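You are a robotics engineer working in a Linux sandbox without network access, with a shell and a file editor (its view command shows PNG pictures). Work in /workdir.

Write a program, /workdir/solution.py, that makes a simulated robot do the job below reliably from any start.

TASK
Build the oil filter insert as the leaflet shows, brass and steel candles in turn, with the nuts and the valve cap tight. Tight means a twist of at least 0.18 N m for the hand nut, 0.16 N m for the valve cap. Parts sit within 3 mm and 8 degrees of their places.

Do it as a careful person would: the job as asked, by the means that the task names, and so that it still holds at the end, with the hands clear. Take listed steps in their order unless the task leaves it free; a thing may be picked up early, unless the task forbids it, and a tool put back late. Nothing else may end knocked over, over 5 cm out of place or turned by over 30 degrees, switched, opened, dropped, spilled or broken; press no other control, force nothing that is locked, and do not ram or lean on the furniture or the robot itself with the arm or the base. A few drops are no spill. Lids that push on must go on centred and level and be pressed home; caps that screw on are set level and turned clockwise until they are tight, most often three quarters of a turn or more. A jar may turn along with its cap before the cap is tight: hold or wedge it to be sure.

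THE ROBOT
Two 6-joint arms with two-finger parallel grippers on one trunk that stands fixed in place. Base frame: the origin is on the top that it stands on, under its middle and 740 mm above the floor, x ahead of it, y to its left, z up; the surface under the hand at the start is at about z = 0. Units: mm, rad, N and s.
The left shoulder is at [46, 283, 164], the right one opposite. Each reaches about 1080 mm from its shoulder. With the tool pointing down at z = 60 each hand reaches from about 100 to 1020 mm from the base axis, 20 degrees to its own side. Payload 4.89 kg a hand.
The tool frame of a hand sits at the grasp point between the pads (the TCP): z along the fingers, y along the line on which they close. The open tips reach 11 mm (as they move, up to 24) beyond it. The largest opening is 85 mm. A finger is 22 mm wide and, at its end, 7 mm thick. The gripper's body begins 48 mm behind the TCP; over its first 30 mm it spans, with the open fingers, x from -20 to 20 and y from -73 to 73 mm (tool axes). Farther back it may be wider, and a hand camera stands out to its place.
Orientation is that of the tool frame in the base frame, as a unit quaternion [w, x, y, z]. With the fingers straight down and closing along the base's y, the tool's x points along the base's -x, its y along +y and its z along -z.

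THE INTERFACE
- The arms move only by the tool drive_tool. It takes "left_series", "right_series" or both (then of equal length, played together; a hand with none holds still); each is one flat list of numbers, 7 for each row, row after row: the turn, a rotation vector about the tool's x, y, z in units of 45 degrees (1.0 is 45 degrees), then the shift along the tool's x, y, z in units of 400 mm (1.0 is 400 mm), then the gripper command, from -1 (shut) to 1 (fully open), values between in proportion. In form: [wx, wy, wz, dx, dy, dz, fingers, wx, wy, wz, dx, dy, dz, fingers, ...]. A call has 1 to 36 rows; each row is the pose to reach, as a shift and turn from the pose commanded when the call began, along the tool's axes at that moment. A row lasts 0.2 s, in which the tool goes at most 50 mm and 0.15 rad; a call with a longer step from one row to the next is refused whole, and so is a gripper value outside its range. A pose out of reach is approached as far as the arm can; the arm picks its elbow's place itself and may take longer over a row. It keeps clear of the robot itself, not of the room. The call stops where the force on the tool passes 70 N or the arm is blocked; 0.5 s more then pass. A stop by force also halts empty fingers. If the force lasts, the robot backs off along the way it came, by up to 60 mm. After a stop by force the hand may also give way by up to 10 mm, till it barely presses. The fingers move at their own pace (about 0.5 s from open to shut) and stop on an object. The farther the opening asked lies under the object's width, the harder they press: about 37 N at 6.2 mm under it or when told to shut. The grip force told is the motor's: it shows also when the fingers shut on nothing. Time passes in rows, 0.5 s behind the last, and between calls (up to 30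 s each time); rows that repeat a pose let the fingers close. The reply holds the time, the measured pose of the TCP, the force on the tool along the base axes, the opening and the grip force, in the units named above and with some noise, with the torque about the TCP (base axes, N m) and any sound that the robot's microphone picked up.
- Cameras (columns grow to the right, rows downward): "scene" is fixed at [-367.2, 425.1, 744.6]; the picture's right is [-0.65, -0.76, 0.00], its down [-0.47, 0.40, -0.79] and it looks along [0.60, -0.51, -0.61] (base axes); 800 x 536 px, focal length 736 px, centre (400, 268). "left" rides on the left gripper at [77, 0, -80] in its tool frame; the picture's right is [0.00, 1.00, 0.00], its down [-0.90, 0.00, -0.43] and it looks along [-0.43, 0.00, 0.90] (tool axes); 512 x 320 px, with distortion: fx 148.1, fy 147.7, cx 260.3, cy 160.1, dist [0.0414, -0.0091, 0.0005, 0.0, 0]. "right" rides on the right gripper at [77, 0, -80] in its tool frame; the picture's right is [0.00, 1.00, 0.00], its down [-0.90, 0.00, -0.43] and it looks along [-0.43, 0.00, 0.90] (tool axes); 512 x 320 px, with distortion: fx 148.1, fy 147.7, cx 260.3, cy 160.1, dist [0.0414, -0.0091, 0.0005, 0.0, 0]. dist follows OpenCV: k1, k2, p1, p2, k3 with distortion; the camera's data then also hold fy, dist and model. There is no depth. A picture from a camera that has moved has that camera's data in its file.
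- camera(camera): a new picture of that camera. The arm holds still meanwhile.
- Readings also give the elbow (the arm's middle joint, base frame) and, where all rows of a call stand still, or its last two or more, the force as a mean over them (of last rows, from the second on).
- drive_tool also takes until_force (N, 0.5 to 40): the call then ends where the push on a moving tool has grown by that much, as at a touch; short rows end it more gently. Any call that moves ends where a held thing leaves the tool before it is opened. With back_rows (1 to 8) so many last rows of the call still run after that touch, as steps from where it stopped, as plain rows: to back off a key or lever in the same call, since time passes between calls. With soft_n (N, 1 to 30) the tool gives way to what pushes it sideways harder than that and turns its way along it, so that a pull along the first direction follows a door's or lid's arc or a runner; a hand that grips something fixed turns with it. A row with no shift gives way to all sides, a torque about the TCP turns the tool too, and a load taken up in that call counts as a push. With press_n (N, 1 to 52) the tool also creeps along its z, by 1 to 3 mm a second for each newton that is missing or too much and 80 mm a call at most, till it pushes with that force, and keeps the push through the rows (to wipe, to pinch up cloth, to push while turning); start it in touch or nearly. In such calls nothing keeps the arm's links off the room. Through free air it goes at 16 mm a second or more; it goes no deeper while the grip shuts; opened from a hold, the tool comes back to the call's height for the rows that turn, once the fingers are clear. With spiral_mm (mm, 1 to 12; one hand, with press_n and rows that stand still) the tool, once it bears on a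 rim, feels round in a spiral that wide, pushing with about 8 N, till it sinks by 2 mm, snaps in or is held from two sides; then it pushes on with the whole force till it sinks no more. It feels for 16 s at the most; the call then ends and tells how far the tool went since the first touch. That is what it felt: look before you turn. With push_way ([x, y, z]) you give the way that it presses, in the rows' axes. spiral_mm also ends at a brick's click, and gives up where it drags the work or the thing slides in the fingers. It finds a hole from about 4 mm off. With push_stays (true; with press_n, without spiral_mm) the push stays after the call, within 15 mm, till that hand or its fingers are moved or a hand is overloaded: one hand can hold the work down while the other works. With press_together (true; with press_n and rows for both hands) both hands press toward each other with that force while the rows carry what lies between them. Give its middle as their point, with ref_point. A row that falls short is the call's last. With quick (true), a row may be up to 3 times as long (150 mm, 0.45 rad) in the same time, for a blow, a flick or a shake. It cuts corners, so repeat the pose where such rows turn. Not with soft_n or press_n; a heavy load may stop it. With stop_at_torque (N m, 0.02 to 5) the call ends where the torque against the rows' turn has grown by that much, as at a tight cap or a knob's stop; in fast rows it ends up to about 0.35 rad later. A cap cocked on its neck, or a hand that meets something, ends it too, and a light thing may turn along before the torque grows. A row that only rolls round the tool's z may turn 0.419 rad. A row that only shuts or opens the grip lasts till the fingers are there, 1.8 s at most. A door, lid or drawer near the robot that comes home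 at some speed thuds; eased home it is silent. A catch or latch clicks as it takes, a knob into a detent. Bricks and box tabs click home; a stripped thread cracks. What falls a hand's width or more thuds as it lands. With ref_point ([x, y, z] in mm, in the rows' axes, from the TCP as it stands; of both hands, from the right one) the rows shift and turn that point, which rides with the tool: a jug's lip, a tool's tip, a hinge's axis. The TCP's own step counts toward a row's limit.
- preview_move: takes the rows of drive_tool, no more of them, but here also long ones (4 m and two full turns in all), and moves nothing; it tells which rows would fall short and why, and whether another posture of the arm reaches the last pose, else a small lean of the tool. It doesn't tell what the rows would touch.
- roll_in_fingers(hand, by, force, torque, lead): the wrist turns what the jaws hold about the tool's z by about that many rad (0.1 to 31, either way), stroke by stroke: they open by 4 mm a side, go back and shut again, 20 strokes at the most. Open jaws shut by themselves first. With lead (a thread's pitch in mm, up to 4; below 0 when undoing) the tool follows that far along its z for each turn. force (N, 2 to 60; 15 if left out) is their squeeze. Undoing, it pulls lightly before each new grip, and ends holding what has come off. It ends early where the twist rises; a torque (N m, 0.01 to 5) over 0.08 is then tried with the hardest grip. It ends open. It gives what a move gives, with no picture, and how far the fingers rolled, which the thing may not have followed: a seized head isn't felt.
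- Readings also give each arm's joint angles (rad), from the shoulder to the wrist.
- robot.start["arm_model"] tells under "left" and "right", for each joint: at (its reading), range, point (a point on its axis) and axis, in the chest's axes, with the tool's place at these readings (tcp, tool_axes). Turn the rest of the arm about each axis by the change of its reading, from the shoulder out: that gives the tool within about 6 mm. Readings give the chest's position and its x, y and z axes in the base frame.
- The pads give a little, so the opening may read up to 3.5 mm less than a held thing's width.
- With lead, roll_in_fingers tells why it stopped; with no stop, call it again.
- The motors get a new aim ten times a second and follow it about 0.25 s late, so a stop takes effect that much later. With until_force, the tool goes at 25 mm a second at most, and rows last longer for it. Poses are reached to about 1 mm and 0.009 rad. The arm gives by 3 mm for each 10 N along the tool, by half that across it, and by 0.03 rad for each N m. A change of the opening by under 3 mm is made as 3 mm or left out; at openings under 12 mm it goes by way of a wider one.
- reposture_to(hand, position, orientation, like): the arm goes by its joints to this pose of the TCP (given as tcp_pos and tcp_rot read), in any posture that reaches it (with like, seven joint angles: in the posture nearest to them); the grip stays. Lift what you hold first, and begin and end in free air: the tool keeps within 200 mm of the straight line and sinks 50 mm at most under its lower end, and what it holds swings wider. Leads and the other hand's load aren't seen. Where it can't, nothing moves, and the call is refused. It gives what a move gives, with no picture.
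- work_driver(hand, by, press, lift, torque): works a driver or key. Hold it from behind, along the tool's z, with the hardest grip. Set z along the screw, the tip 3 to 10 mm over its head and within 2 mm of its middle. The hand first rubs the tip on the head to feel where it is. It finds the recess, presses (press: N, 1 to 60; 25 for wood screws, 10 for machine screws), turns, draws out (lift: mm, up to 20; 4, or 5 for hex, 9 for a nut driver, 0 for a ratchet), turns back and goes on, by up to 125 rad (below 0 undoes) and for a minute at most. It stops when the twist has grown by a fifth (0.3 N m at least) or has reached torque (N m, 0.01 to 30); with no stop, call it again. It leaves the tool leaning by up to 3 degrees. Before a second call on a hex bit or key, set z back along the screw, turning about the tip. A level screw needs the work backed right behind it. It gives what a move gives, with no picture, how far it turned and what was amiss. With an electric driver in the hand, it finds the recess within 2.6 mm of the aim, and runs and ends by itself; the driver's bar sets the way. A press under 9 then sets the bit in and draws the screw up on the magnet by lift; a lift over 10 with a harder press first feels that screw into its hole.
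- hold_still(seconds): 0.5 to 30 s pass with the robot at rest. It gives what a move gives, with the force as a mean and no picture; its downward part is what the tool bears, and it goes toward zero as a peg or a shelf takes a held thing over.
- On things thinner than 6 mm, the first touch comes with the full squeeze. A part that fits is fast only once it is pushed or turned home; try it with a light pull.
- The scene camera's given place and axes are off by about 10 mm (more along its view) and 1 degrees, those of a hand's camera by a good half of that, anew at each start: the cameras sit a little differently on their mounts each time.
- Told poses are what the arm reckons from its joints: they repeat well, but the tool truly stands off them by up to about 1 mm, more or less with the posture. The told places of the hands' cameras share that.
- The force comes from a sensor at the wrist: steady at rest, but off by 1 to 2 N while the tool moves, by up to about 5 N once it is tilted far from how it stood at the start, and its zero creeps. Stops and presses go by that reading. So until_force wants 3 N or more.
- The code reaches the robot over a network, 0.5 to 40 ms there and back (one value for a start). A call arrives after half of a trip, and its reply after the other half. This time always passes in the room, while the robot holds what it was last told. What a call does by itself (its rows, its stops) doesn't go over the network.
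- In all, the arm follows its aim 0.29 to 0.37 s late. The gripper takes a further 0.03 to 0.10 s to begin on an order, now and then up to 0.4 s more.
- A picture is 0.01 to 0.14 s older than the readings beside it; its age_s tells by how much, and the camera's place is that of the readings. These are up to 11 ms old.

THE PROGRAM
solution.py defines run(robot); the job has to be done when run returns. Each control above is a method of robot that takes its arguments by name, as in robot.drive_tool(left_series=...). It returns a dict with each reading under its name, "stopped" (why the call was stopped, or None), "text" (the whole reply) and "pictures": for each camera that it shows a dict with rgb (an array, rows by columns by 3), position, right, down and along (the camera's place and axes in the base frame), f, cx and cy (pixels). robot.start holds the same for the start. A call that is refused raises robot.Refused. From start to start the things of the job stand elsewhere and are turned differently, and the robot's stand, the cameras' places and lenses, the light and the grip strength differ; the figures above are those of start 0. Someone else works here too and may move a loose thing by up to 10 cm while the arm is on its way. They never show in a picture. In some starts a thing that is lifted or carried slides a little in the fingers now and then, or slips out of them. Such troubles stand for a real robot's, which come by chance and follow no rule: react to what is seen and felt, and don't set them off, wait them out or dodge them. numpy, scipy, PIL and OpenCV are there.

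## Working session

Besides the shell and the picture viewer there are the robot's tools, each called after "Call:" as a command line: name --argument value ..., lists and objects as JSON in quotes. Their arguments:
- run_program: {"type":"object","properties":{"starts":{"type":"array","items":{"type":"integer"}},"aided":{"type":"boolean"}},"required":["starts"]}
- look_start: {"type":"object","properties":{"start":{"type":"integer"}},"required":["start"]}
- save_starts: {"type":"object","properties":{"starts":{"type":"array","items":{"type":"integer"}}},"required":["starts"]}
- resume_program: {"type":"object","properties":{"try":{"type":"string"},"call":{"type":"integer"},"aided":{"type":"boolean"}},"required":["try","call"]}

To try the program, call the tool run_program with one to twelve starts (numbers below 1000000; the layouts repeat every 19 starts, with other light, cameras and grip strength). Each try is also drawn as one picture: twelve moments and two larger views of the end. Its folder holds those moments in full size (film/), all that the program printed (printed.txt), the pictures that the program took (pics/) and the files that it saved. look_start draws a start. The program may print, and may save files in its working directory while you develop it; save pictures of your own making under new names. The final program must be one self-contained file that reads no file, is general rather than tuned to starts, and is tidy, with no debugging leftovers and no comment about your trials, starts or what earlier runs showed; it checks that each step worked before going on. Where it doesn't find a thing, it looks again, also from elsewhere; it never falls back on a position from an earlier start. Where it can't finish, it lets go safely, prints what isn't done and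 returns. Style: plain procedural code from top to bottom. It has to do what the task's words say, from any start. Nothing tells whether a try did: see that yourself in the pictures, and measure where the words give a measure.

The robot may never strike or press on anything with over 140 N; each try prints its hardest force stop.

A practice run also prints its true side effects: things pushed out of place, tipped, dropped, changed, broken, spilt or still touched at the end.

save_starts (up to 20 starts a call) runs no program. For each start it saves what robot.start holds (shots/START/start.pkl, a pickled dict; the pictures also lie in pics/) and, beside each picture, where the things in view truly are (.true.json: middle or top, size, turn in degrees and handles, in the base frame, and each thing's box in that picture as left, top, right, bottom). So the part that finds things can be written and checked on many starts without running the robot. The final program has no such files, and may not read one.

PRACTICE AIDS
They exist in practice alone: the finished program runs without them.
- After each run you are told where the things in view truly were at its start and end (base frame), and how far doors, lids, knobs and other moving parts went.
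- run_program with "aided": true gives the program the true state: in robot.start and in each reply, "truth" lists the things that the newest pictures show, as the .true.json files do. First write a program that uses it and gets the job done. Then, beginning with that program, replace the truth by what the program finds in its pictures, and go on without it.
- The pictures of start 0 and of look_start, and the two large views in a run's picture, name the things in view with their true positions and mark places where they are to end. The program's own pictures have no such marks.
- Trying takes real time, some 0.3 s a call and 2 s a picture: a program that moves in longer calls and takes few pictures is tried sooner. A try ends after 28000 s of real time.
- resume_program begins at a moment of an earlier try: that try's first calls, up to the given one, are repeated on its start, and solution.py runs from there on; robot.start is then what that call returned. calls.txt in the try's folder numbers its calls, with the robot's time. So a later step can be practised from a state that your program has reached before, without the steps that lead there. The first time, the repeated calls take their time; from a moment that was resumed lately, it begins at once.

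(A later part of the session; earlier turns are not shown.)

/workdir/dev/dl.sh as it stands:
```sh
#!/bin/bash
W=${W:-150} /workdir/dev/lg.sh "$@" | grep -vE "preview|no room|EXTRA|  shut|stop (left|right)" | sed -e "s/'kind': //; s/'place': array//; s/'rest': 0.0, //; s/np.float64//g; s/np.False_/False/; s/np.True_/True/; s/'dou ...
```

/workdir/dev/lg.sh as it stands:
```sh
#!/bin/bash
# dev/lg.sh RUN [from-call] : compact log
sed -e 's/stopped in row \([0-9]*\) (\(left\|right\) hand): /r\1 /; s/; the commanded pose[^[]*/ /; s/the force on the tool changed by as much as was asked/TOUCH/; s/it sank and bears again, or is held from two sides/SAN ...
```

```bash
cd /workdir; cat src/50_motion.py src/90_run.py
```

```text
# ---------------------------------------------------------------- moving
# A pose is x, y, z of the TCP, then yaw, pitch and roll; with no pitch and roll the fingers point straight down.

def pose_at(place, z, yaw, pitch=0.0, roll=0.0):
    return np.array([place[0], place[1], z, yaw, pitch, roll], float)


def pose_axes(pose):
    return upright(pose[3]) @ Rotation.from_rotvec([pose[5], pose[4], 0], degrees=True).as_matrix()


def pose_of(place, axes, near_yaw):
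    """The pose with this place and these axes whose yaw is nearest to the one given."""
    down = np.array([0, 0, -1.0])
    level = Rotation.align_vectors([down], [axes[:, 2]])[0].as_matrix() @ axes
    yaw = near_yaw + (np.degrees(np.arctan2(-level[1, 0], -level[0, 0])) - near_yaw + 180) % 360 - 180
    roll, pitch, _ = Rotation.from_matrix(upright(yaw).T @ axes).as_rotvec(degrees=True)
    return np.r_[place, yaw, pitch, roll]


def shoulder(hand):
    return np.array([60.0, 420.0 * SIDE[hand]])


def arm_yaw(hand, place):
    """The yaw at which the last joint is in the middle of its range, with the hand over this place."""
    dx, dy = place[:2] - shoulder(hand)
    return np.degrees(np.arctan2(dy, dx) + SIDE[hand] * np.arcsin(min(1.0, 133 / np.hypot(dx, dy))))


def adopt_readings(hand):
    """Take the measured pose as the commanded one, as the robot does after a stop."""
    place, axes = tool_pose(hand)
    joints = now[hand + "_joint angles"]
    aim[hand].update(place=place, axes=axes, pose=pose_of(place, axes, SIDE[hand] * np.degrees(joints[6] - joints[0])))


def rows_for(hand, poses):
    rows, turn = [], np.zeros(3)
    for pose in poses:
        # Past half a turn, the rotation vector keeps growing instead of flipping over.
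        short = Rotation.from_matrix(aim[hand]["axes"].T @ pose_axes(pose)).as_rotvec()
        turn = min(short, short * (1 - 2 * np.pi / max(np.linalg.norm(short), 1e-6)),
                   key=lambda option: np.linalg.norm(option - turn))
        shift = aim[hand]["axes"].T @ (pose[:3] - aim[hand]["place"]) / 400
        rows += [*turn / (np.pi / 4), *shift, aim[hand]["width"] / 42.6 - 1]
    return {hand + "_series": [float(value) for value in rows]}


def between(start, waypoints, step, turn):
    """Poses along the waypoints, at most so many mm and degrees apart."""
    poses = []
    for end in waypoints:
        count = int(np.ceil(max(np.linalg.norm((end - start)[:3]) / step, np.linalg.norm((end - start)[3:]) / turn, 0.5)))
        poses += [start + (end - start) * (k + 1) / count for k in range(count)]
        start = end
    return poses


def move(robot, hand, *waypoints, step=42.0, **options):
    """Drive a hand through the waypoints. True if it got there with nothing stopping it."""
    poses = between(aim[hand]["pose"], waypoints, step, 7.5)
    poses.append(poses[-1])
    while poses:
        count = 36
        while abs(np.array(poses[:count])[:, 3] - aim[hand]["pose"][3]).max() > 170:
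            count -= 1
        batch, poses = poses[:count], poses[count:]
        reply = robot.drive_tool(**rows_for(hand, batch), **options)
        now.update(reply)
        end = batch[-1]
        place, axes = tool_pose(hand)
        error = Rotation.from_matrix(pose_axes(end).T @ axes).as_rotvec()
        if reply["stopped"] or np.linalg.norm(place - end[:3]) > 6 or np.linalg.norm(error) > 0.04:
            log("stop", hand, end, place, reply["stopped"], now[hand + "_wrist_force"])
            adopt_readings(hand)
            return False
        # The arm lands a little off its aim each time; the readings slowly correct the belief about that aim.
        trust = 0.3 if np.linalg.norm(end[:3] - aim[hand]["pose"][:3]) > 10 and not poses and not options else 0.0
        aim[hand].update(pose=end, place=end[:3] + trust * (place - end[:3]),
                         axes=pose_axes(end) @ Rotation.from_rotvec(trust * error).as_matrix())
    return True


def raised(pose, by):
    return pose + (0, 0, by, 0, 0, 0)


def set_fingers(robot, hand, width):
    """Open or shut the fingers on the spot; gives the opening that they came to."""
    aim[hand]["width"] = float(np.clip(width, 0, 85.2))
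    now.update(robot.drive_tool(**{hand + "_series": [0, 0, 0, 0, 0, 0, aim[hand]["width"] / 42.6 - 1]}))
    return now[hand + "_width"]


def hang(hand):
    """How far the fingers, or what they hold, may reach under the TCP."""
    return max(25.0, np.linalg.norm(job["held"]["foot"])) + 8 if job["held"] and hand == job["hand"] else 25.0


def at_height(pose, z):
    """The pose at this height on the way down to a pose: straight over it, or back along the hand's lean beside a column."""
    beside = min(np.linalg.norm(pose[:2] - shoulder(hand)) for hand in SIDE) < 190
    return np.r_[pose[:2] - beside * (z - pose[2]) * pose_axes(pose)[:2, 2], z, pose[3:]]


def route(hand, pose, extra=0.0):
    """Waypoints to a pose by way of a height that clears the work and stays under the parked hand."""
    start = aim[hand]["pose"]
    first, last = (at_height(end, np.clip(end[2], SAFE + hang(hand) + extra, 300)) for end in (start, pose))
    # The hand crosses over and turns well clear of the mast and the leaflet, and swings round the arm's own column.
    near, far = (np.r_[np.clip(end[0], 150, 520), end[1:]] for end in (first, last))
    way = [first, near, far, last, pose]
    line = far[:2] - near[:2]
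    share = np.clip((shoulder(hand) - near[:2]) @ line / max(line @ line, 1), 0, 1)
    middle = near + share * (far - near)
    away = middle[:2] - shoulder(hand)
    if 0 < share < 1 and np.linalg.norm(away) < 300:
        middle[:2] = shoulder(hand) + away * 300 / np.linalg.norm(away)
        way.insert(2, middle)
    return [point for k, point in enumerate(way) if np.abs(point - ([start] + way)[k]).max() > 0.01] or [pose]


def reachable(robot, hand, waypoints):
    """Whether the arm can follow the waypoints, and keeps off the room and the other arm with all that it carries."""
    hull, solids = gripper_points(aim[hand]["width"]), robot_solids(hand)
    if job["held"] and hand == job["hand"]:
        rim = circle(job["held"]["foot"], KINDS[job["held"]["kind"]]["radius"], 24, job["held"]["axes"])
        hull = np.vstack([hull, rim[:, :3]])
    if any(clearance(hand, pose, hull, solids) < -1 for pose in between(waypoints[0], waypoints, 30, 15)[1:]):
        log("  no room on the way", hand, waypoints[-1])
        return False
    try:
        poses = between(aim[hand]["pose"], waypoints, 150, 30)
        return "fall short" not in robot.preview_move(**rows_for(hand, poses))["text"]
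    except robot.Refused:
        return False


def rise(robot, hand):
    """Go up out of the work, slowly at first."""
    start, top = aim[hand]["pose"], SAFE + hang(hand) + 5
    if top > start[2]:
        move(robot, hand, at_height(start, min(start[2] + 25, top)), step=10)
        move(robot, hand, at_height(start, top))


def park_pose(hand):
    """High over the table, with the upper arm upright and its housing turned away from the work."""
    return pose_at((411, 222 * SIDE[hand]), 620, 0)


def park(robot, hand):
    return any(move(robot, hand, *route(hand, park_pose(hand), extra)) for extra in (35, 100))


def take_turn(robot, hand):
    """Make this the working hand; the other one gets out of its way."""
    if job["hand"] not in (None, hand):
        park(robot, job["hand"])
    job["hand"] = hand


def look(robot, hand):
    return make_view(hand, robot.camera(camera=hand)["pictures"][hand], now[hand + "_width"])


# ---------------------------------------------------------------- what stands in the way

def built_place(degrees):
    return job["base"][:2] if degrees is None else on_ring(job["base"], degrees)


def filter_solids():
    """The base and what is built on it, as upright cylinders (x, y, radius, foot, top)."""
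    solids = [(*job["base"][:2], RIM - 1, 0, DECK - 1)]
    solids += [(*on_ring(job["base"], degrees), 4, DECK, STUD_TOP - 1) for degrees in (0, 120, 240)]
    for kind, degrees in job["built"]:
        place, seat = built_place(degrees), KINDS[kind]["seat"]
        solids.append((*place, KINDS[kind]["radius"] - 0.5, seat, seat + KINDS[kind]["face"] - 1))
        if kind == "plate" or "candle" in kind:
            solids.append((*place, 12 if kind == "plate" else 3, seat, seat + KINDS[kind]["height"] - 1))
    return solids


def held_pose(tool):
    """The held part's foot and axes in the base frame."""
    return tool[0] + tool[1] @ job["held"]["foot"], tool[1] @ job["held"]["axes"]


def held_solids(view):
    if job["held"] is None:
        return []
    shape, foot = KINDS[job["held"]["kind"]], held_pose(view["tool"])[0]
    return [(*foot[:2], shape["radius"] + 1.5, foot[2], foot[2] + shape["face"])]


def part_solids(part):
    shape, rest = KINDS[part["kind"]], part["rest"]
    if part["way"] is None:
        return [(*part["place"], shape["radius"], rest, rest + shape["face"]),
                (*part["place"], 14 if part["kind"] == "plate" else 4, rest, rest + shape["height"])]
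    foot, axes = part_pose(part)
    spine = foot + np.arange(5, shape["height"], 7)[:, None] * axes[:, 2]
    return [(x, y, shape["radius"] + 1, z - shape["radius"], z + shape["radius"]) for x, y, z in spine]


def loose_solids(but=None):
    return [solid for part in job["loose"] if part is not but for solid in part_solids(part)]


def robot_solids(hand):
    """The camera mast, both columns, and the shoulder and upper arm of the arm that is parked while this hand works."""
    other = OTHER[hand]
    inward = heading(arm_yaw(other, park_pose(other)) - 90 * SIDE[other])
    return TRUNK + [(*shoulder(hand), 62, 0, 230)] + [(*(shoulder(other) + k * inward), 62, 0, 650) for k in (0, 80, 155)]


def all_solids(hand, but=None):
    return filter_solids() + loose_solids(but) + job["rack"] + robot_solids(hand)


def gripper_points(width):
    """Points about 7 mm apart all over the gripper, its camera and the wrist, in the tool frame."""
    bodies, points = gripper_boxes(width), []
    for x, y, z in (((45, 105), (-25, 25), (-66, -110)), ((-38, 38), (-55, 55), (-70, -130)),
                    ((-40, 40), (-40, 40), (-130, -230))):
        bodies.append(np.array([(a, b, c) for c in z for b in y for a in x]))
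    for body in bodies:
        corners = body.reshape(2, 2, 2, 3)
        shares = [np.linspace(0, 1, 2 + int(np.linalg.norm(np.diff(corners, axis=k), axis=3).max() / 7)) for k in range(3)]
        block = np.einsum("ia,jb,kc,ijkd->abcd", *[np.array([1 - share, share]) for share in shares], corners)
        skin = np.ones(block.shape[:3], bool)
        skin[1:-1, 1:-1, 1:-1] = False
        points.append(block[skin])
    return np.vstack(points)


def arm_balls(hand, pose):
    """The elbow and the wrist's links at this pose, as balls (x, y, z, radius)."""
    back = -pose_axes(pose)[:, 2]
    wrist = pose[:3] + 242 * back
    yaw = arm_yaw(hand, wrist)
    ahead, left = np.r_[heading(yaw), 0], np.r_[heading(yaw + 90), 0]
    link = np.cross(left, back) / np.linalg.norm(np.cross(left, back))
    root = np.r_[shoulder(hand), 164]
    out, up = (wrist - 100 * link - root) @ ahead, (wrist - 100 * link - root)[2]
    span = np.hypot(out, up)
    slope = np.arctan2(up, out) + np.arccos(np.clip((425 ** 2 + span ** 2 - 392 ** 2) / (2 * 425 * span), -1, 1))
    elbow = root + 425 * (np.cos(slope) * ahead + (0, 0, np.sin(slope))) - 27 * SIDE[hand] * left
    corners = root + out * ahead + (0, 0, up) + 13 * SIDE[hand] * left, wrist - 100 * link, wrist + 10 * link
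    links = np.vstack([np.linspace(*corners[:2], 4), np.linspace(*corners[1:], 4)[1:]])
    return np.vstack([np.r_[elbow, 57], np.insert(links, 3, 43, axis=1)])


def room_gaps(points):
    """How far each point is from the wall on the right and its two ribs, the post behind the table, and the leaflet."""
    x, y, z = points.T
    ribs = [np.hypot(np.maximum(abs(x - at) - 28, 0), np.maximum(y - job["edge"], 0)) for at in (-246, 515)]
    foot, yaw, half = job["leaflet"]
    behind, aside = ((points[:, :2] - foot) @ heading(yaw + turn) for turn in (0, 90))
    leaflet = np.max([abs(aside) - half, 0.47 * z - 0.88 * behind, z - 270], 0)
    return np.min([y - job["edge"] + 68, *ribs, 668 - x, leaflet], 0)


def clearance(hand, pose, hull, solids):
    """The least gap between the arm with this hull, at this pose and on the way down to it, and the things round it."""
    balls = np.vstack([np.insert(pose[:3] + hull @ pose_axes(pose).T, 3, 0, axis=1), arm_balls(hand, pose)])
    x, y, z, size = balls.T
    gap = min((z - size)[np.r_[hull[:, 2] < -40, size[len(hull):] > 0]].min() - 4, (room_gaps(balls[:, :3]) - size).min() - 5)
    for at_x, at_y, radius, _, top in solids:
        gap = min(gap, (np.maximum(np.sqrt((x - at_x) ** 2 + (y - at_y) ** 2) - radius, z - top) - size).min())
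    return gap


def map_room(views):
    """Find the table's right edge, where the wall begins, and the foot of the leaflet, which is 420 mm wide."""
    grid = make_grid((480, -150), (280, 650), 4.0)
    table = level_maps(views, grid, 0.0)["blue"]
    ys = grid[0, :, 1]
    job["edge"] = min(NEAR_EDGE, max(ys[(table[grid[:, 0, 0] < 460].mean(0) < 0.15) & (ys < -400)], default=ys[0]) + 4)
    spots, sightings = make_grid((0, 0), (40, 248), 4.0), []
    for yaw in range(-8, 9):
        behind, aside = spots @ heading(yaw), abs(spots @ heading(yaw + 90))
        pattern = (abs(behind) < 30) * (aside < 240) * np.where((behind > 0) & (aside < 210), -1, 1)
        score = cv2.filter2D(table, -1, pattern.astype(np.float32)) * (abs(grid[..., 0] - 540) < 90)
        sightings.append((*best_cell(score, grid), yaw))
    foot, _, yaw = max(sightings, key=lambda sighting: sighting[1])
    job["leaflet"] = (foot, yaw, 212)
    log("room", job["edge"], job["leaflet"])


def map_rack(views, middle, half):
    """Find the washers' wooden rack, if it is in this window of the table: a rail with a cross foot at each end."""
    shape = np.array([(k, 0) for k in range(-84, 85, 6)] + [(end, k) for end in (-88, 88) for k in range(-24, 25, 8)])
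    grid, spots, sightings = make_grid(middle, np.add(half, 100), 2.0), make_grid((0, 0), 110, 2.0), []
    wood = level_maps(views, grid, KINDS["washer"]["rest"])["wood"]
    for yaw in range(0, 180, 2):
        turned = shape @ spun(yaw)[:2, :2].T
        apart = np.linalg.norm(spots[:, :, None] - turned, axis=3).min(2)
        on, beside = apart < 6, (apart > 12) & (apart < 18)
        place, score = best_cell(cv2.filter2D(wood, -1, (on / on.sum() - beside / beside.sum()).astype(np.float32)), grid)
        sightings.append((score, place + turned))
    score, rack = max(sightings, key=lambda sighting: sighting[0])
    log("rack", score, rack[14], rack[28] - rack[0])
    if score > 0.3:
        job["rack"] = [(*spot, 6.5, 0, 14) for spot in rack]

# ---------------------------------------------------------------- the job

def begin(robot):
    now.update(robot.start)
    for hand in SIDE:
        aim[hand] = {"width": 85.2}
        adopt_readings(hand)
    for hand in sorted(SIDE, key=lambda hand: aim[hand]["pose"][1] * SIDE[hand]):
        park(robot, hand)
    return survey(robot)


def steps_left():
    return [step for step in STEPS if step not in job["built"]]


def build(robot):
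    """Take the leaflet's steps in their order, each up to ten times. Gives what went wrong, or None."""
    tried = []
    while steps_left():
        checkpoint()
        clear_strays(robot)
        kind, degrees = step = steps_left()[0]
        if tried.count(step) == 10:
            return "a %s could not be fitted" % kind
        tried.append(step)
        if not fit_part(robot, kind, degrees):
            return "a %s could not be tightened" % kind
        # Each nut draws the plate down a little and so eases the others.
        if job["built"][-1:] == [step] == [("nut", 240)] and not all([retighten(robot, kind, nut) for nut in (0, 120, 240)]):
            return "a nut could not be tightened"
    return None


def finish(robot, trouble):
    """Put down what is still held, take the hands away and tell how the job stands."""
    if job["held"] is not None:
        set_down(robot, job["hand"])
    if job["held"] is not None:
        release(robot, job["hand"])
    if job["hand"]:
        park(robot, job["hand"])
    if trouble:
        left_over = ", ".join(kind for kind, _ in steps_left())
        print("Not done: %s. Not in place: %s." % (trouble, left_over or "nothing"))
    else:
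        print("The filter insert is built; its nuts and cap are tight.")


def run(robot):
    try:
        trouble = build(robot) if begin(robot) else "the filter base was not found"
    except robot.Refused as refusal:
        log("CRASH", refusal)
        trouble = "a move was refused (%s)" % refusal
    finish(robot, trouble)
```

```bash
cd /workdir; dev/dl.sh 049_start14 | grep -E "INJECT|DROP|found|GONE|NO GRASP|stock|set down|CRASH|seated|grasp|inspected" | cut -c1-170 | tail -60
```

```text
[743] grasp steel candle [337.95 41.68] -177.00 left [-177. 55. -16.] 34.00 score 4.09 refused 0
[753] set down {'steel candle', ([280., 80.]), 'way': None, 'slope': 0.0, 'flipped': False, , 'in
[757] DROPPED
[769] found steel candle [363.52 -11.46] 0.00 179.34 0.51
[769] stock: missing {}
[781] inspected {'steel candle', ([363.29, -14.16]), 'way': (-176.92), 'slope': 0.0, 'flipped
[782] grasp steel candle [363.29 -14.16] -176.92 left [-176.92 55. -16. ] 34.00 score 5.64 refused 0
[792] set down {'steel candle', ([280., 80.]), 'way': None, 'slope': 0.0, 'flipped': False, , 'in
[796] grasp steel candle [280. 80.] None left [-97.92 0. 0. ] 34.00 score 14.60 refused 0
[811] set down {'steel candle', ([180., 40.]), 'way': None, 'slope': 0.0, 'flipped': False, , 'in
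[815] grasp steel candle [180. 40.] None left [-132.98 0. 0. ] 34.00 score 14.40 refused 0
[833] seated steel candle [ 264.24 -183.7 10. ] 0.87
[833] NO GRASP ['steel candle']
[854] found steel candle [ 336.85 -230.48] 0.00 188.84 0.50
[854] stock: missing {}
[866] inspected {'steel candle', ([ 336.96, -230.9 ]), 'way': (-171.48), 'slope': 0.0, 'flipp
[868] grasp steel candle [ 336.96 -230.9 ] -171.48 left [-171.48 0. 0. ] 34.00 score 9.61 refused 0
[880] set down {'steel candle', ([180., 40.]), 'way': (-22.97), 'slope': 0.0, 'flipped': Fal
[895] inspected {'steel candle', ([180.66, 39.11]), 'way': (-23.64), 'slope': 0.0, 'flipped'
[896] grasp steel candle [180.66 39.11] -23.65 left [-23.65 55. 0. ] 34.00 score 7.86 refused 0
[906] set down {'steel candle', ([180., 40.]), 'way': None, 'slope': 0.0, 'flipped': False, , 'in
[910] grasp steel candle [180. 40.] None left [-52.98 0. 0. ] 34.00 score 14.20 refused 0
[923] INJECT steel candle [(array([302., -81., 50.]), 102, 0)]
[925] DROPPED
[937] found steel candle [302.44 -81.43] 0.00 None 0.69
[937] stock: missing {}
[938] grasp steel candle [302.44 -81.43] None left [-140.38 0. 0. ] 34.00 score 13.45 refused 0
[956] seated steel candle [234.21 -91.37 10. ] 0.85
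[968] inspected {'spacer', ([536.31, 5.98]), 'way': (380.49), 'slope': 0.0, 'flipped': False,
[969] grasp spacer [426.56 120.42] None left [-12.94 0. 0. ] 30.00 score 14.14 refused 0
[986] seated spacer [196.65 -97.03 22. ] 0.93
[987] grasp spacer [370.98 123.45] None left [-25.61 0. 0. ] 30.00 score 14.77 refused 0
[1000] INJECT spacer [(array([161., 2., 9.]), 161, 90)]
[1002] DROPPED
[1014] found spacer [162.06 0.41] 0.00 109.57 0.78
[1014] stock: missing {}
[1026] inspected {'spacer', ([161.88, 0.98]), 'way': (108.99), 'slope': 0.0, 'flipped': False
[1027] grasp spacer [161.88 0.98] 109.00 left [-71. 0. 0.] 30.00 score 12.37 refused 0
[1040] set down {'spacer', ([180., 40.]), 'way': (157.02), 'slope': 0.0, 'flipped': False, 'd
[1055] inspected {'spacer', ([181.86, 39.43]), 'way': (156.83), 'slope': 0.0, 'flipped': Fals
[1056] grasp spacer [181.86 39.43] 156.83 left [-23.17 55. 0. ] 30.00 score 7.99 refused 0
[1065] set down {'spacer', ([180., 40.]), 'way': None, 'slope': 0.0, 'flipped': False, , 'in the 
[1067] DROPPED
[1079] stock: missing {'spacer': 1}
[1091] stock: missing {'spacer': 1}
[1092] grasp spacer [536.31 5.98] 380.49 left [-159.51 55. -16. ] 30.00 score -5.91 refused 0
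[1102] set down {'spacer', ([380., 180.]), 'way': None, 'slope': 0.0, 'flipped': False, , 'in the
[1106] grasp spacer [380. 180.] None left [-167.45 0. 0. ] 30.00 score 14.00 refused 0
[1123] seated spacer [ 193.9 -194.11 22. ] 0.70
[1167] found spacer [540.07 348.82] 0.00 324.44 0.79
[1167] stock: missing {}
[1180] inspected {'spacer', ([540.8 , 348.09]), 'way': (144.34), 'slope': 0.0, 'flipped': Fal
[1181] grasp spacer [540.8 348.09] 144.35 left [144.35 55. 0. ] 30.00 score 9.07 refused 0
[1191] set down {'spacer', ([460., 400.]), 'way': None, 'slope': 0.0, 'flipped': False, , 'in the
[1195] grasp spacer [460. 400.] None left [16.53 0. 0. ] 30.00 score 14.20 refused 0
[1208] INJECT spacer [(array([ 446., -356., 9.]), 306, 90), (array([ 447., -357., 9.]), 308, 90)]
[1210] DROPPED
[1222] stock: missing {'spacer': 1}
[1234] stock: missing {'spacer': 1}
[1234] CRASH too many searches
```

```bash
cd /workdir; cat src/80_place.py
```

```text
# ---------------------------------------------------------------- putting in place

def carrying_pose(place, z, yaw, way=None, flipped=False):
    """The tool's pose at about this yaw that rests the held part at this place and height, upright unless told otherwise."""
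    held = job["held"]
    foot, own = part_pose(loose_part(held["kind"], place, z, way, flipped))
    axes = Rotation.align_vectors([own[:, 2]], [upright(yaw) @ held["axes"][:, 2]])[0].as_matrix() @ upright(yaw)
    return pose_of(foot - axes @ held["foot"], axes, yaw)


def foot_height(hand):
    return held_pose(tool_pose(hand))[0][2]


def lowered(hand, z):
    """The pose straight under the present one at which the held part's foot is at this height."""
    return raised(aim[hand]["pose"], tool_pose(hand)[0][2] - aim[hand]["pose"][2] + z - foot_height(hand))


def release(robot, hand):
    set_fingers(robot, hand, grip_width(job["held"]["kind"]) + 8)
    job["held"] = None
    rise(robot, hand)


def resting_options(hand):
    """Ways to put the held part on a free spot of the table: the part as it would rest, and the poses that it takes.

    A part that is held across the fingers can only be laid down, so that the hand can then lean in and stand it up.
    """
    kind, (across, _, down) = job["held"]["kind"], job["held"]["axes"][:, 2]
    spots, others = make_grid((320, 0), (140, 400), 20).reshape(-1, 2), np.array(all_solids(hand))
    spots = spots[room_gaps(np.insert(spots, 2, 0, axis=1)) > KINDS[kind]["radius"] + 7]
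    room = (np.linalg.norm(spots[:, None] - others[:, :2], axis=2) - others[:, 2]).min(1) - KINDS[kind]["radius"]
    score = np.minimum(room, 70) - abs(np.linalg.norm(spots - shoulder(hand), axis=1) - 400) / 6
    score -= np.linalg.norm(spots - aim[hand]["pose"][:2], axis=1) / 40
    for index in [index for index in np.argsort(-score) if room[index] > 25][:60]:
        spot = spots[index]
        for yaw in sorted(arm_yaw(hand, spot) + np.arange(-150, 151, 30), key=lambda yaw: abs(yaw - aim[hand]["pose"][3])):
            if down < -0.65 or down > 0.65 and is_short(kind):
                yield loose_part(kind, spot, 0.0, None, down > 0), [carrying_pose(spot, 0, yaw, None, down > 0)]
            elif room[index] > KINDS[kind]["height"] / 2 + 10:
                part = loose_part(kind, spot, 0.0, yaw + 180 * (across > 0))
                for raising in grasp_yaws(hand, part, RAISING):
                    yield part, [carrying_pose(spot, 0, yaw, part["way"]), grasp_pose(part, raising, RAISING)]


def set_down(robot, hand):
    """Put the held part on the table where it is easy to take again. True if it is there.

    If no such spot can be reached, the part is lowered where it is till it touches, and let go.
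    """
    hull, solids = gripper_points(grip_width(job["held"]["kind"]) + 12), all_solids(hand)
    roomy = ((part, poses) for part, poses in resting_options(hand)
             if all(270 < wrist_reach(hand, pose) < 800 and clearance(hand, pose, hull, solids) > 8 for pose in poses))
    for part, poses in islice(roomy, 150):
        if all(reachable(robot, hand, route(hand, pose)) for pose in poses):
            if move(robot, hand, *route(hand, raised(poses[0], 30))):
                move(robot, hand, raised(poses[0], -15), step=2, until_force=4)
            log("set down", part, poses[0], held_pose(tool_pose(hand))[0], holding(hand))
            if not holding(hand) or aim[hand]["pose"][2] > poses[0][2] + 25:
                return False
            job["loose"].append(part)
            release(robot, hand)
            return True
    log("NO SPOT")
    job["shunned"] = hand
    move(robot, hand, lowered(hand, -3), step=4, until_force=4)
    release(robot, hand)
    return False


def put_aside(robot, hand):
    """Lift the held part out of the work and put it on the table, unless it leaves the fingers on the way."""
    for _ in range(3):
        if holding(hand):
            rise(robot, hand)
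        if holding(hand):
            set_down(robot, hand)


def plate_yaw(near):
    """The tool's yaw, nearest to the one given, at which the held plate's stud holes are over the studs."""
    hole = upright(0) @ job["held"]["axes"][:, 0]
    return near + (job["base"][2] - np.degrees(np.arctan2(hole[1], hole[0])) - near + 60) % 120 - 60


def plan_placing(robot, hand, kind, degrees):
    """The yaw with the most room for the hand at the part's seat; for a thread, one that leaves a long first turn."""
    place, shape, options = built_place(degrees), KINDS[kind], []
    depth = shape.get("deep", shape["seat"])
    hull = gripper_points(grip_width(kind) + 8)
    solids = [solid for solid in all_solids(hand) if np.hypot(*(solid[:2] - place)) > 1]
    middle = arm_yaw(hand, place)
    yaws = middle + np.arange(-150, 151, 10)
    if kind == "plate":
        yaws = [yaw for yaw in plate_yaw(0) + np.arange(-480, 481, 120) if abs(yaw - middle) < 150]
    for yaw in yaws:
        gap = clearance(hand, carrying_pose(place, depth, yaw), hull, solids)
        facing = heading(yaw) @ (job["base"][:2] - place) / RING
        short = 9 * ("pitch" in shape and yaw < middle + 55)
        options.append((min(gap, 7) + 1.5 * facing - abs(yaw - aim[hand]["pose"][3]) / 200 - short, gap, yaw))
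    for _, gap, yaw in sorted(options, reverse=True):
        if gap > -2 and reachable(robot, hand, route(hand, carrying_pose(place, depth, yaw))):
            log("place", kind, degrees, round(yaw), "gap", round(gap, 1))
            return yaw
    return None


def bring_over(robot, hand, kind, degrees):
    """Carry the held part to just over its seat and line it up by sight. True if it got there."""
    mouth = KINDS[kind]["mouth"]
    for _ in range(2):
        yaw = plan_placing(robot, hand, kind, degrees)
        if yaw is None:
            log("NO PLACING")
            job["shunned"] = hand
            return False
        # The plate would hide the base, so it stops short of it for the look, and is put down for a search.
        aside = 105 * heading(yaw) * (kind == "plate")
        if not move(robot, hand, *route(hand, carrying_pose(built_place(degrees) + aside, SAFE + 8, yaw))):
            return False
        view = look(robot, hand)
        if not measure_held(view):
            return False
        if refit_filter(view):
            break
        if kind == "plate":
            set_down(robot, hand)
        if not (find_filter(robot, hand) and holding(hand)):
            return False
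    else:
        return False
    if kind == "plate":
        yaw = plate_yaw(yaw)
        if not move(robot, hand, carrying_pose(built_place(degrees), SAFE + 8, yaw)):
            return False
    if mouth < 100:
        if not move(robot, hand, carrying_pose(built_place(degrees), mouth + 24, yaw), step=25):
            return False
        view = look(robot, hand)
        if not (measure_held(view) and refit_filter(view)):
            return False
    return move(robot, hand, carrying_pose(built_place(degrees), mouth + 4, yaw), step=6, until_force=8)


def insert(robot, hand, kind):
    """Push the held part down into its seat, feeling for the way in if it catches. True if it went all the way."""
    shape = KINDS[kind]
    depth = shape.get("deep", shape["seat"])
    log("  off", held_pose(tool_pose(hand))[0])
    move(robot, hand, lowered(hand, max(depth - 2, shape["mouth"] - 16)), step=1.5, until_force=12)
    log("  first", held_pose(tool_pose(hand))[0], now[hand + "_wrist_force"])
    if holding(hand) and foot_height(hand) > max(depth + 2.5, shape["mouth"] - 12):
        now.update(robot.drive_tool(**rows_for(hand, [aim[hand]["pose"]] * 3), press_n=8, spiral_mm=4))
        adopt_readings(hand)
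        log("  SPIRAL", now["stopped"], held_pose(tool_pose(hand))[0], now[hand + "_wrist_force"], now["clock"])
    if holding(hand) and foot_height(hand) > depth + 1.5:
        move(robot, hand, lowered(hand, depth - 2), step=4, until_force=10)
        log("  second", held_pose(tool_pose(hand))[0], now[hand + "_wrist_force"])
    # A washer that catches on its stud slides on by itself once it is let go.
    return holding(hand) and foot_height(hand) < depth + (13 if kind == "washer" else 2.5)


# ---------------------------------------------------------------- screwing on

def twist(hand):
    """How far the wrist's last joint is turned clockwise from the middle of its range, in rad."""
    return -SIDE[hand] * now[hand + "_joint angles"][6]


def roll(robot, hand, angle, step, sink, **options):
    """Turn the hand clockwise about its own axis, in steps of at most so many rad, while it sinks by so many mm.

    Gives the angle that it turned and whether the twist stopped it.
    """
    count, start = int(np.clip(np.ceil(max(abs(angle) / step, abs(sink) / 0.5)), 1, 36)), twist(hand)
    rows = [[0, 0, share * angle / (np.pi / 4), 0, 0, share * np.clip(sink, -18, 18) / 400, aim[hand]["width"] / 42.6 - 1]
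            for share in np.arange(1, count + 1) / count]
    now.update(robot.drive_tool(**{hand + "_series": np.ravel(rows).tolist()}, **options))
    adopt_readings(hand)
    log("   roll %.2f" % angle, "twist %.2f" % twist(hand), tool_pose(hand)[0], now[hand + "_wrist_force"], now[hand + "_moment"][2], now[hand + "_width"], now[hand + "_finger_force"], now["stopped"])
    return twist(hand) - start, "torque" in (now["stopped"] or "")


def seated_pose(kind, degrees, yaw):
    """The pose at which the fingers hold a part that is home."""
    return grasp_pose(loose_part(kind, built_place(degrees), KINDS[kind]["seat"]), yaw, 0)


def regrip(robot, hand, kind, degrees, start):
    """Let go of a nut or the cap, turn the wrist back to this twist and grip again. True if the fingers found it."""
    set_fingers(robot, hand, grip_width(kind) + 10)
    roll(robot, hand, start - twist(hand), 0.41, aim[hand]["pose"][2] - seated_pose(kind, degrees, 0)[2] - 1.5)
    return abs(set_fingers(robot, hand, 0) - grip_width(kind)) < 2


def tighten(robot, hand, kind):
    """Turn in small steps till the wrist has twice held well over the twist that counts as tight. True if it is tight.

    A weak grip slips round before that; a brisk turn then gets the most out of it.
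    """
    twists, tight = [0.0, 0.0], KINDS[kind]["tight"]
    while len(twists) < 26:
        roll(robot, hand, 0.07, 0.035, 0)
        twists.append(now[hand + "_moment"][2])
        if sorted(twists)[-2] > tight + 0.09:
            break
    else:
        roll(robot, hand, 2.9 - twist(hand), 0.41, 0, stop_at_torque=0.3)
    log("  tighten", np.array(twists), now[hand + "_finger_force"])
    return max(twists) > tight


def run_down(robot, hand, kind, degrees, to_go):
    """Run a nut or the cap down its thread stroke by stroke, by about so many rad, and tighten it. True if it is tight.

    Where it jams more than a turn too soon, it is backed off by a stroke and tried again.
    """
    lead = KINDS[kind]["pitch"] * 5.8 / (2 * np.pi)
    for _ in range(14):
        if not regrip(robot, hand, kind, degrees, -2.9):
            return False
        turned, stopped = roll(robot, hand, 5.8, 0.41, lead, stop_at_torque=0.15)
        to_go -= turned
        if stopped and to_go > 2 * np.pi:
            log("JAMMED", to_go)
            if regrip(robot, hand, kind, degrees, 2.9):
                turned = roll(robot, hand, -5.8, 0.41, -lead, stop_at_torque=0.5)[0]
                to_go = min(to_go - turned, 2 * np.pi * KINDS[kind]["turns"])
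        elif stopped and regrip(robot, hand, kind, degrees, -2.0) and tighten(robot, hand, kind):
            return True
    return False


def screw_on(robot, hand, kind, degrees):
    """Start a nut or the cap on its thread under a light push and run it down. True if it is tight."""
    turned = roll(robot, hand, 2.9 - twist(hand), 0.3, 0, press_n=6, stop_at_torque=0.15)[0]
    return run_down(robot, hand, kind, degrees, 2 * np.pi * KINDS[kind]["turns"] - turned)


def retighten(robot, kind, degrees):
    """Come down on a nut or the cap that is already on and tighten it once more. True if it is tight."""
    for _ in range(4):
        hand, place = job["hand"], built_place(degrees)
        yaw = arm_yaw(hand, place) + 60
        aim[hand]["width"] = grip_width(kind) + 12
        way = route(hand, at_height(seated_pose(kind, degrees, yaw), SAFE + 30))
        if not (reachable(robot, hand, way) and move(robot, hand, *way)):
            take_turn(robot, OTHER[hand])
        elif not refit_filter(look(robot, hand)):
            find_filter(robot, hand)
        else:
            tight = (move(robot, hand, seated_pose(kind, degrees, yaw), step=5, until_force=8)
                     and abs(set_fingers(robot, hand, 0) - grip_width(kind)) < 2
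                     and (tighten(robot, hand, kind) or run_down(robot, hand, kind, degrees, 0)))
            set_fingers(robot, hand, grip_width(kind) + 10)
            rise(robot, hand)
            if tight:
                return True
    return False


# ---------------------------------------------------------------- one part from the table to its place

def fetch(robot, kind):
    """Get a part of this kind into the fingers, upright and straight from above. True if the working hand then holds it."""
    for _ in range(3):
        if job["held"] is None:
            if not any(part["kind"] == kind for part in job["loose"]):
                search_table(robot, kind)
            if not pick(robot, [part for part in job["loose"] if part["kind"] == kind]):
                return False
        if not job["held"]["askew"]:
            return True
        if not set_down(robot, job["hand"]):
            return False
    return False


def seen_at(views, kind, degrees, height):
    """How well the views show this part at its place in the filter, with its foot at this height."""
    spot = np.r_[built_place(degrees), height]
    _, support = fit(views, lambda at, view: part_outline(kind, at, np.eye(3), view), spot,
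                     (2, 2, 0.5), (2, 1.5, 1.2), screens())
    log("  seated", kind, spot, support)
    return support


def is_home(robot, view, kind, degrees, inserted):
    """Find out where the part has gone, from a view with the fingers empty. True if it is in its place."""
    shape, place = KINDS[kind], view["tool"][0][:2]
    over_seat = np.linalg.norm(place - built_place(degrees)) < 10
    if over_seat and not inserted and "pitch" in shape:
        if seen_at([view], kind, degrees, shape["deep"]) > 0.45:
            job["loose"].append(loose_part(kind, built_place(degrees), shape["deep"]))
            return False
    elif over_seat:
        # The poppet sinks out of sight in the plate's neck.
        if kind == "poppet" and inserted or seen_at([view], kind, degrees, shape["seat"]) > (0.35 if inserted else 0.55):
            return True
    log("DROPPED" if not inserted else "UNSEATED")
    views = look_for_dropped(robot, kind, place)
    if kind not in missing():
        return False
    return inserted or over_seat and (kind == "poppet" or bool(views) and seen_at(views, kind, degrees, shape["seat"]) > 0.55)


def fit_part(robot, kind, degrees):
    """Try to fetch a part and put it in its place; if it gets there, it counts as built. False if it then won't go tight."""
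    threaded = "pitch" in KINDS[kind]
    inserted = fetch(robot, kind) and bring_over(robot, job["hand"], kind, degrees) and insert(robot, job["hand"], kind)
    hand = job["hand"]
    tight = inserted and threaded and screw_on(robot, hand, kind, degrees)
    if not inserted and holding(hand):
        log("PLACE FAILED", now[hand + "_width"], tool_pose(hand)[0])
        put_aside(robot, hand)
    if inserted or job["held"] and not holding(hand):
        release(robot, hand)
        view = look(robot, hand)
        if is_home(robot, view, kind, degrees, inserted):
            job["built"].append((kind, degrees))
            job["shunned"] = None
            refit_filter(view)
            return not threaded or tight or retighten(robot, kind, degrees)
    return True


def clear_strays(robot):
    """Put the parts that have fallen on or against something on free spots of the table, and so what is in their way."""
    for _ in range(14):
        strays = [part for part in job["loose"] if is_propped(part) or part["in the way"]]
        if strays and pick(robot, strays):
            hand, kind = job["hand"], job["held"]["kind"]
            put_aside(robot, hand)
            if job["held"]:
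                release(robot, hand)
                look_for_dropped(robot, kind, aim[hand]["pose"][:2])
```

```bash
cd /workdir; cat src/60_survey.py
```

```text
# ---------------------------------------------------------------- looking over the table

def look_from(robot, hand, poses):
    """Views from those of the poses that the hand can reach."""
    take_turn(robot, hand)
    views = []
    for pose in poses:
        way = route(hand, pose)
        if reachable(robot, hand, way) and move(robot, hand, *way):
            views.append(look(robot, hand))
    return views


def sweep(robot, hand, z):
    """Views of this hand's half of the table."""
    stops = ((340, 400, 90), (520, 420, 0), (520, 190, 0), (470, -20, -50), (320, 20, -60), (200, 120, -80), (290, 210, 20))
    return look_from(robot, hand, [pose_at((x, y * SIDE[hand]), z, yaw * SIDE[hand]) for x, y, yaw in stops])


def stand_for(hand, spot, least):
    """The place nearest to a spot between the mast and the leaflet that is at least so far from the arm's column."""
    away = np.clip(spot, (150, -900), (520, 900)) - shoulder(hand)
    return shoulder(hand) + away * np.clip(np.linalg.norm(away), least, 720) / np.linalg.norm(away)


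def clear_pose(hand, pose):
    """The pose, raised as far as it takes to keep the hand off the things on the table."""
    hull, solids = gripper_points(aim[hand]["width"]), all_solids(hand)
    while pose[2] < SAFE + 25 and clearance(hand, pose, hull, solids) < 10:
        pose = raised(pose, 15)
    return pose


def circle_round(robot, hand, middle, z):
    """Views of a spot from four sides at this height, or from as near to that as the arm can stand."""
    views = []
    for least in (280, 400):
        stand = stand_for(hand, middle, least)
        yaws = arm_yaw(hand, stand) + np.array([-135, -45, 45, 135])
        if aim[hand]["pose"][3] > yaws.mean():
            yaws = yaws[::-1]
        if len(views) < 3:
            views += look_from(robot, hand, [clear_pose(hand, pose_at(stand, z, yaw)) for yaw in yaws])
    return views


def views_round(robot, middle, z):
    """Views of a spot from the hand that suits it best."""
    hand = min(SIDE, key=lambda hand: abs(np.linalg.norm(middle - shoulder(hand)) - 420) + 150 * (hand != job["hand"]))
    return circle_round(robot, hand, middle, z) or circle_round(robot, OTHER[hand], middle, z)


def inspect(robot, part):
    """Find out from close by how a part rests. True if it is there at all."""
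    kind, known, there = part["kind"], filter_solids() + loose_solids(part), False
    views = views_round(robot, part["place"], SAFE + 25 if is_long(kind) else part["rest"] + 2 * KINDS[kind]["radius"] + 38)
    if views:
        seen, support = fit_fallen(views, kind, part["place"], 30, known) if is_long(kind) else fit_attitude(views, part, known)
        there = support > (0.55 if is_long(kind) else 0.48)
        log("inspected", seen, support)
        if there or is_short(kind):
            part.update(seen)
    part["doubt"] = False
    return there


def missing():
    """How many parts of each kind are neither built, held nor known to stand somewhere."""
    known = [part["kind"] for part in job["loose"] + [job["held"]] if part] + [kind for kind, _ in job["built"]]
    return {kind: shape["count"] - known.count(kind) for kind, shape in KINDS.items() if shape["count"] > known.count(kind)}


def forget(part):
    job["loose"] = [other for other in job["loose"] if other is not part]


def take_stock(robot, views, middle, half):
    """Forget the parts in a window of the table that the views no longer show there, and find the missing ones."""
    map_rack(views, middle, half)
    for part in list(job["loose"]):
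        if (abs(part["place"] - middle) <= half).all():
            seen, support = fit_loose(nearest_views(views, part["place"]), part, filter_solids() + loose_solids(part))
            if support < 0.35 or np.linalg.norm(seen["place"] - part["place"]) > 4:
                log("GONE", part, seen["place"], support)
                forget(part)
    fresh = (part for part in detect(views, middle, half) if part["kind"] in missing()
             and all(np.linalg.norm(part["place"] - place) > 12 for place in job["blank"]))
    job["blank"] = job["blank"][-12:]
    for part in islice(fresh, 3):
        job["blank"].append(part["place"])
        if inspect(robot, part) and not any(overlap(part, other) for other in job["loose"]):
            job["blank"].pop()
            job["loose"].append(part)
    log("stock: missing", missing())


def look_again(robot, middle):
    """Take stock of what stands, lies or leans round a spot. Gives the views."""
    views = views_round(robot, middle, SAFE + 55)
    if views:
        take_stock(robot, views, middle, 135)
        for kind in filter(is_long, missing()):
            part, support = fit_fallen(views, kind, middle, 150, filter_solids() + loose_solids())
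            log("   fallen?", part, support)
            if support > 0.45 and inspect(robot, part):
                job["loose"].append(part)
    return views


def look_for_dropped(robot, kind, place):
    """Look for a part round where it was lost; a long one may also have toppled on the filter. Gives the first views."""
    views = look_again(robot, place)
    if is_long(kind) and kind in missing() and np.linalg.norm(place - job["base"][:2]) > 40:
        look_again(robot, job["base"][:2])
    return views


def search_table(robot, kind):
    """Take stock of the whole table, from another height than the last time, then of what a long part may lean on."""
    job["sweeps"] += 1
    hands, z = sorted(SIDE, key=lambda hand: hand != job["hand"]), (215, 180, 250)[job["sweeps"] % 3]
    views = [view for hand in hands for view in sweep(robot, hand, z)]
    if views:
        take_stock(robot, views, table_middle(), TABLE)
    props = [job["base"], *job["rack"][4:29:20], *(part["place"] for part in job["loose"] if part["kind"] == "plate")]
    for prop in props:
        if is_long(kind) and not any(part["kind"] == kind for part in job["loose"]):
            look_again(robot, np.array(prop[:2]))


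def calibrate_on_base(robot, hand, views):
    """Find the base, starting from this hand's views, and calibrate its camera on it. Gives the close views, or none."""
    for attempt in range(3):
        views = sweep(robot, hand, 220 + 40 * attempt) if attempt else views
        rough = spot_base(views, (320, 0), (230, 400))[0][:2]
        stand = stand_for(hand, rough, 300 + 60 * attempt)
        stops = [(0, 0, 165, 120), (0, 0, 165, 0), (0, 0, 165, -120), (60, 70, 245, -60), (0, -70, 245, 60)]
        close = look_from(robot, hand, [pose_at(stand + (dx, dy), z, arm_yaw(hand, stand) + turn * SIDE[hand])
                                        for dx, dy, z, turn in stops])
        pose, support = calibrate(close, rough) if len(close) > 3 else (None, 0)
        log("calibrated", hand, pose, support, calibration[hand])
        if support > 0.5:
            job["base"] = pose
            return close
        calibration[hand] = np.zeros(6)
    return []


def survey(robot):
    """Map the room, calibrate both cameras and find every part. False if the base isn't found."""
    sweeps = {hand: sweep(robot, hand, 215) for hand in SIDE}
    views = sweeps["left"] + sweeps["right"]
    map_room(views)
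    for hand in ("right", "left"):
        close = calibrate_on_base(robot, hand, sweeps[hand])
        if not close:
            return False
        views += close
    map_room(views)
    take_stock(robot, views, table_middle(), TABLE)
    # The parts are laid out the right way up.
    for part in job["loose"]:
        part["doubt"] &= part["way"] is not None
    return True


def has_plate():
    return ("plate", None) in job["built"]


def filter_outline(pose, view):
    """The edges of the filter as it is built so far that tell where it stands."""
    if has_plate():
        line = plate_outline(np.r_[pose[:2], KINDS["plate"]["seat"]], spun(pose[2]))[0]
        line = np.vstack([line] + [circle(np.r_[on_ring(pose, degrees), STUD_TOP], 2.85, 20) for degrees in (0, 120, 240)])
    else:
        line = base_outline(pose)[0]
    return line, np.ones(len(line))


def screens():
    """The base and all else that may hide an edge of the filter, a little wider than they are."""
    return [(x, y, radius + 1.5, foot, top) for x, y, radius, foot, top in filter_solids()] + loose_solids()


def fit_filter(views, reaches=(3, 2, 1.5, 1.2)):
    """The filter's pose in the views, starting from where it is thought to be, and the support of its outline."""
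    return fit(views, filter_outline, job["base"], (3, 3, 3), reaches, screens()[1:] + held_solids(views[-1]))


def refit_filter(view):
    """Bring the filter's pose up to date from a view. False if it isn't where it was."""
    pose, support = fit_filter([view])
    log("  filter", pose - job["base"], support)
    if support < 0.38:
        return False
    job["base"] = pose
    return True


def find_filter(robot, hand):
    """Look for the filter round where it last stood."""
    last = job["base"]
    for lift in (30, 110):
        views = circle_round(robot, hand, last[:2], SAFE + hang(hand) + lift)
        if not views:
            continue
        grid = make_grid(last[:2], 220, 1.5)
        maps = level_maps(views, grid, PLATE_TOP if has_plate() else DECK)
        place = best_cell(ring_score(maps, RIM) + (not has_plate()) * band_mean(maps, "green", 0, RIM), grid)[0]
        fits = []
        for turn in range(-56, 57, 8):
            job["base"] = np.r_[place, last[2] + turn]
            fits.append(fit_filter(views, (4, 3, 2, 1.5)))
        job["base"], support = max(fits, key=lambda found: found[1])
        log("FILTER found", job["base"], support, "was", last)
        if support > 0.42:
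            return True
        job["base"] = last
    return False
```

```bash
cd /workdir; W=220 dev/lg.sh 049_start14 743 760 | cut -c1-240; echo ......;  W=220 dev/lg.sh 049_start14 1056 1070 | cut -c1-240; ls runs | tail -8; ls runs/049_start14 | head -30
```

```text
[743] grasp steel candle [337.95 41.68] -177.00 left [-177. 55. -16.] 34.00 score 4.09 refused 0
[746] seen [-0.62 -0.38] -176.84 0.76
[748] seen [ 0.08 -0.52] -176.74 0.81
[750] shut 22.00 24.40 [12.62 -0. 41.65]
[753] stop left [281.71 93.39 71.38 -97.92 -34.92 -0.2 ] [340.7 41.4 159.8] r4 the held thing left the tool [1.4, 1.8, -0.2]
[753] set down {'kind': 'steel candle', 'place': array([280., 80.]), 'rest': 0.0, 'way': None, 'slope': 0.0, 'flipped': np.False_, 'doubt': False, 'in the way': False} [281.71 93.39 41.38 -97.92 -34.92 -0.2 ] [382.02 43.
[757] DROPPED
......
[1056] grasp spacer [181.86 39.43] 156.83 left [-23.17 55. 0. ] 30.00 score 7.99 refused 0
[1058] seen [-0.74 0.13] 336.80 1.00
[1060] seen [0.06 0.17] 336.57 0.98
[1062] shut 17.20 25.10 [16.96 0. 51.46]
[1065] EXTRA {'heard': 'thud'}
[1065] stop left [ 186.13 54.23 81.92 -112.98 -34.87 0.1 ] [189. 46. 212.1] r15 the held thing left the tool [0.8, -0.2, 0.1]
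[1065] set down {'kind': 'spacer', 'place': array([180., 40.]), 'rest': 0.0, 'way': None, 'slope': 0.0, 'flipped': np.False_, 'doubt': False, 'in the way': False} [ 186.13 54.23 51.92 -112.98 -34.87 0.1 ] [184.12 64.47 1
[1067] DROPPED
048_start8
048_start9
049_start10
049_start11
049_start12
049_start13
049_start14
049_start15
calls.txt
cp0.pkl
cp1.pkl
cp2.pkl
cp3.pkl
cp4.pkl
cp5.pkl
cp6.pkl
cp7.pkl
cp8.pkl
cp9.pkl
cpend.pkl
film
film.png
log.txt
pics
printed.txt
solution.py
v0005.pkl
v0008.pkl
v0011.pkl
v0014.pkl
v0017.pkl
v0020.pkl
v0023.pkl
v0027.pkl
v0030.pkl
v0033.pkl
v0036.pkl
v0039.pkl
```

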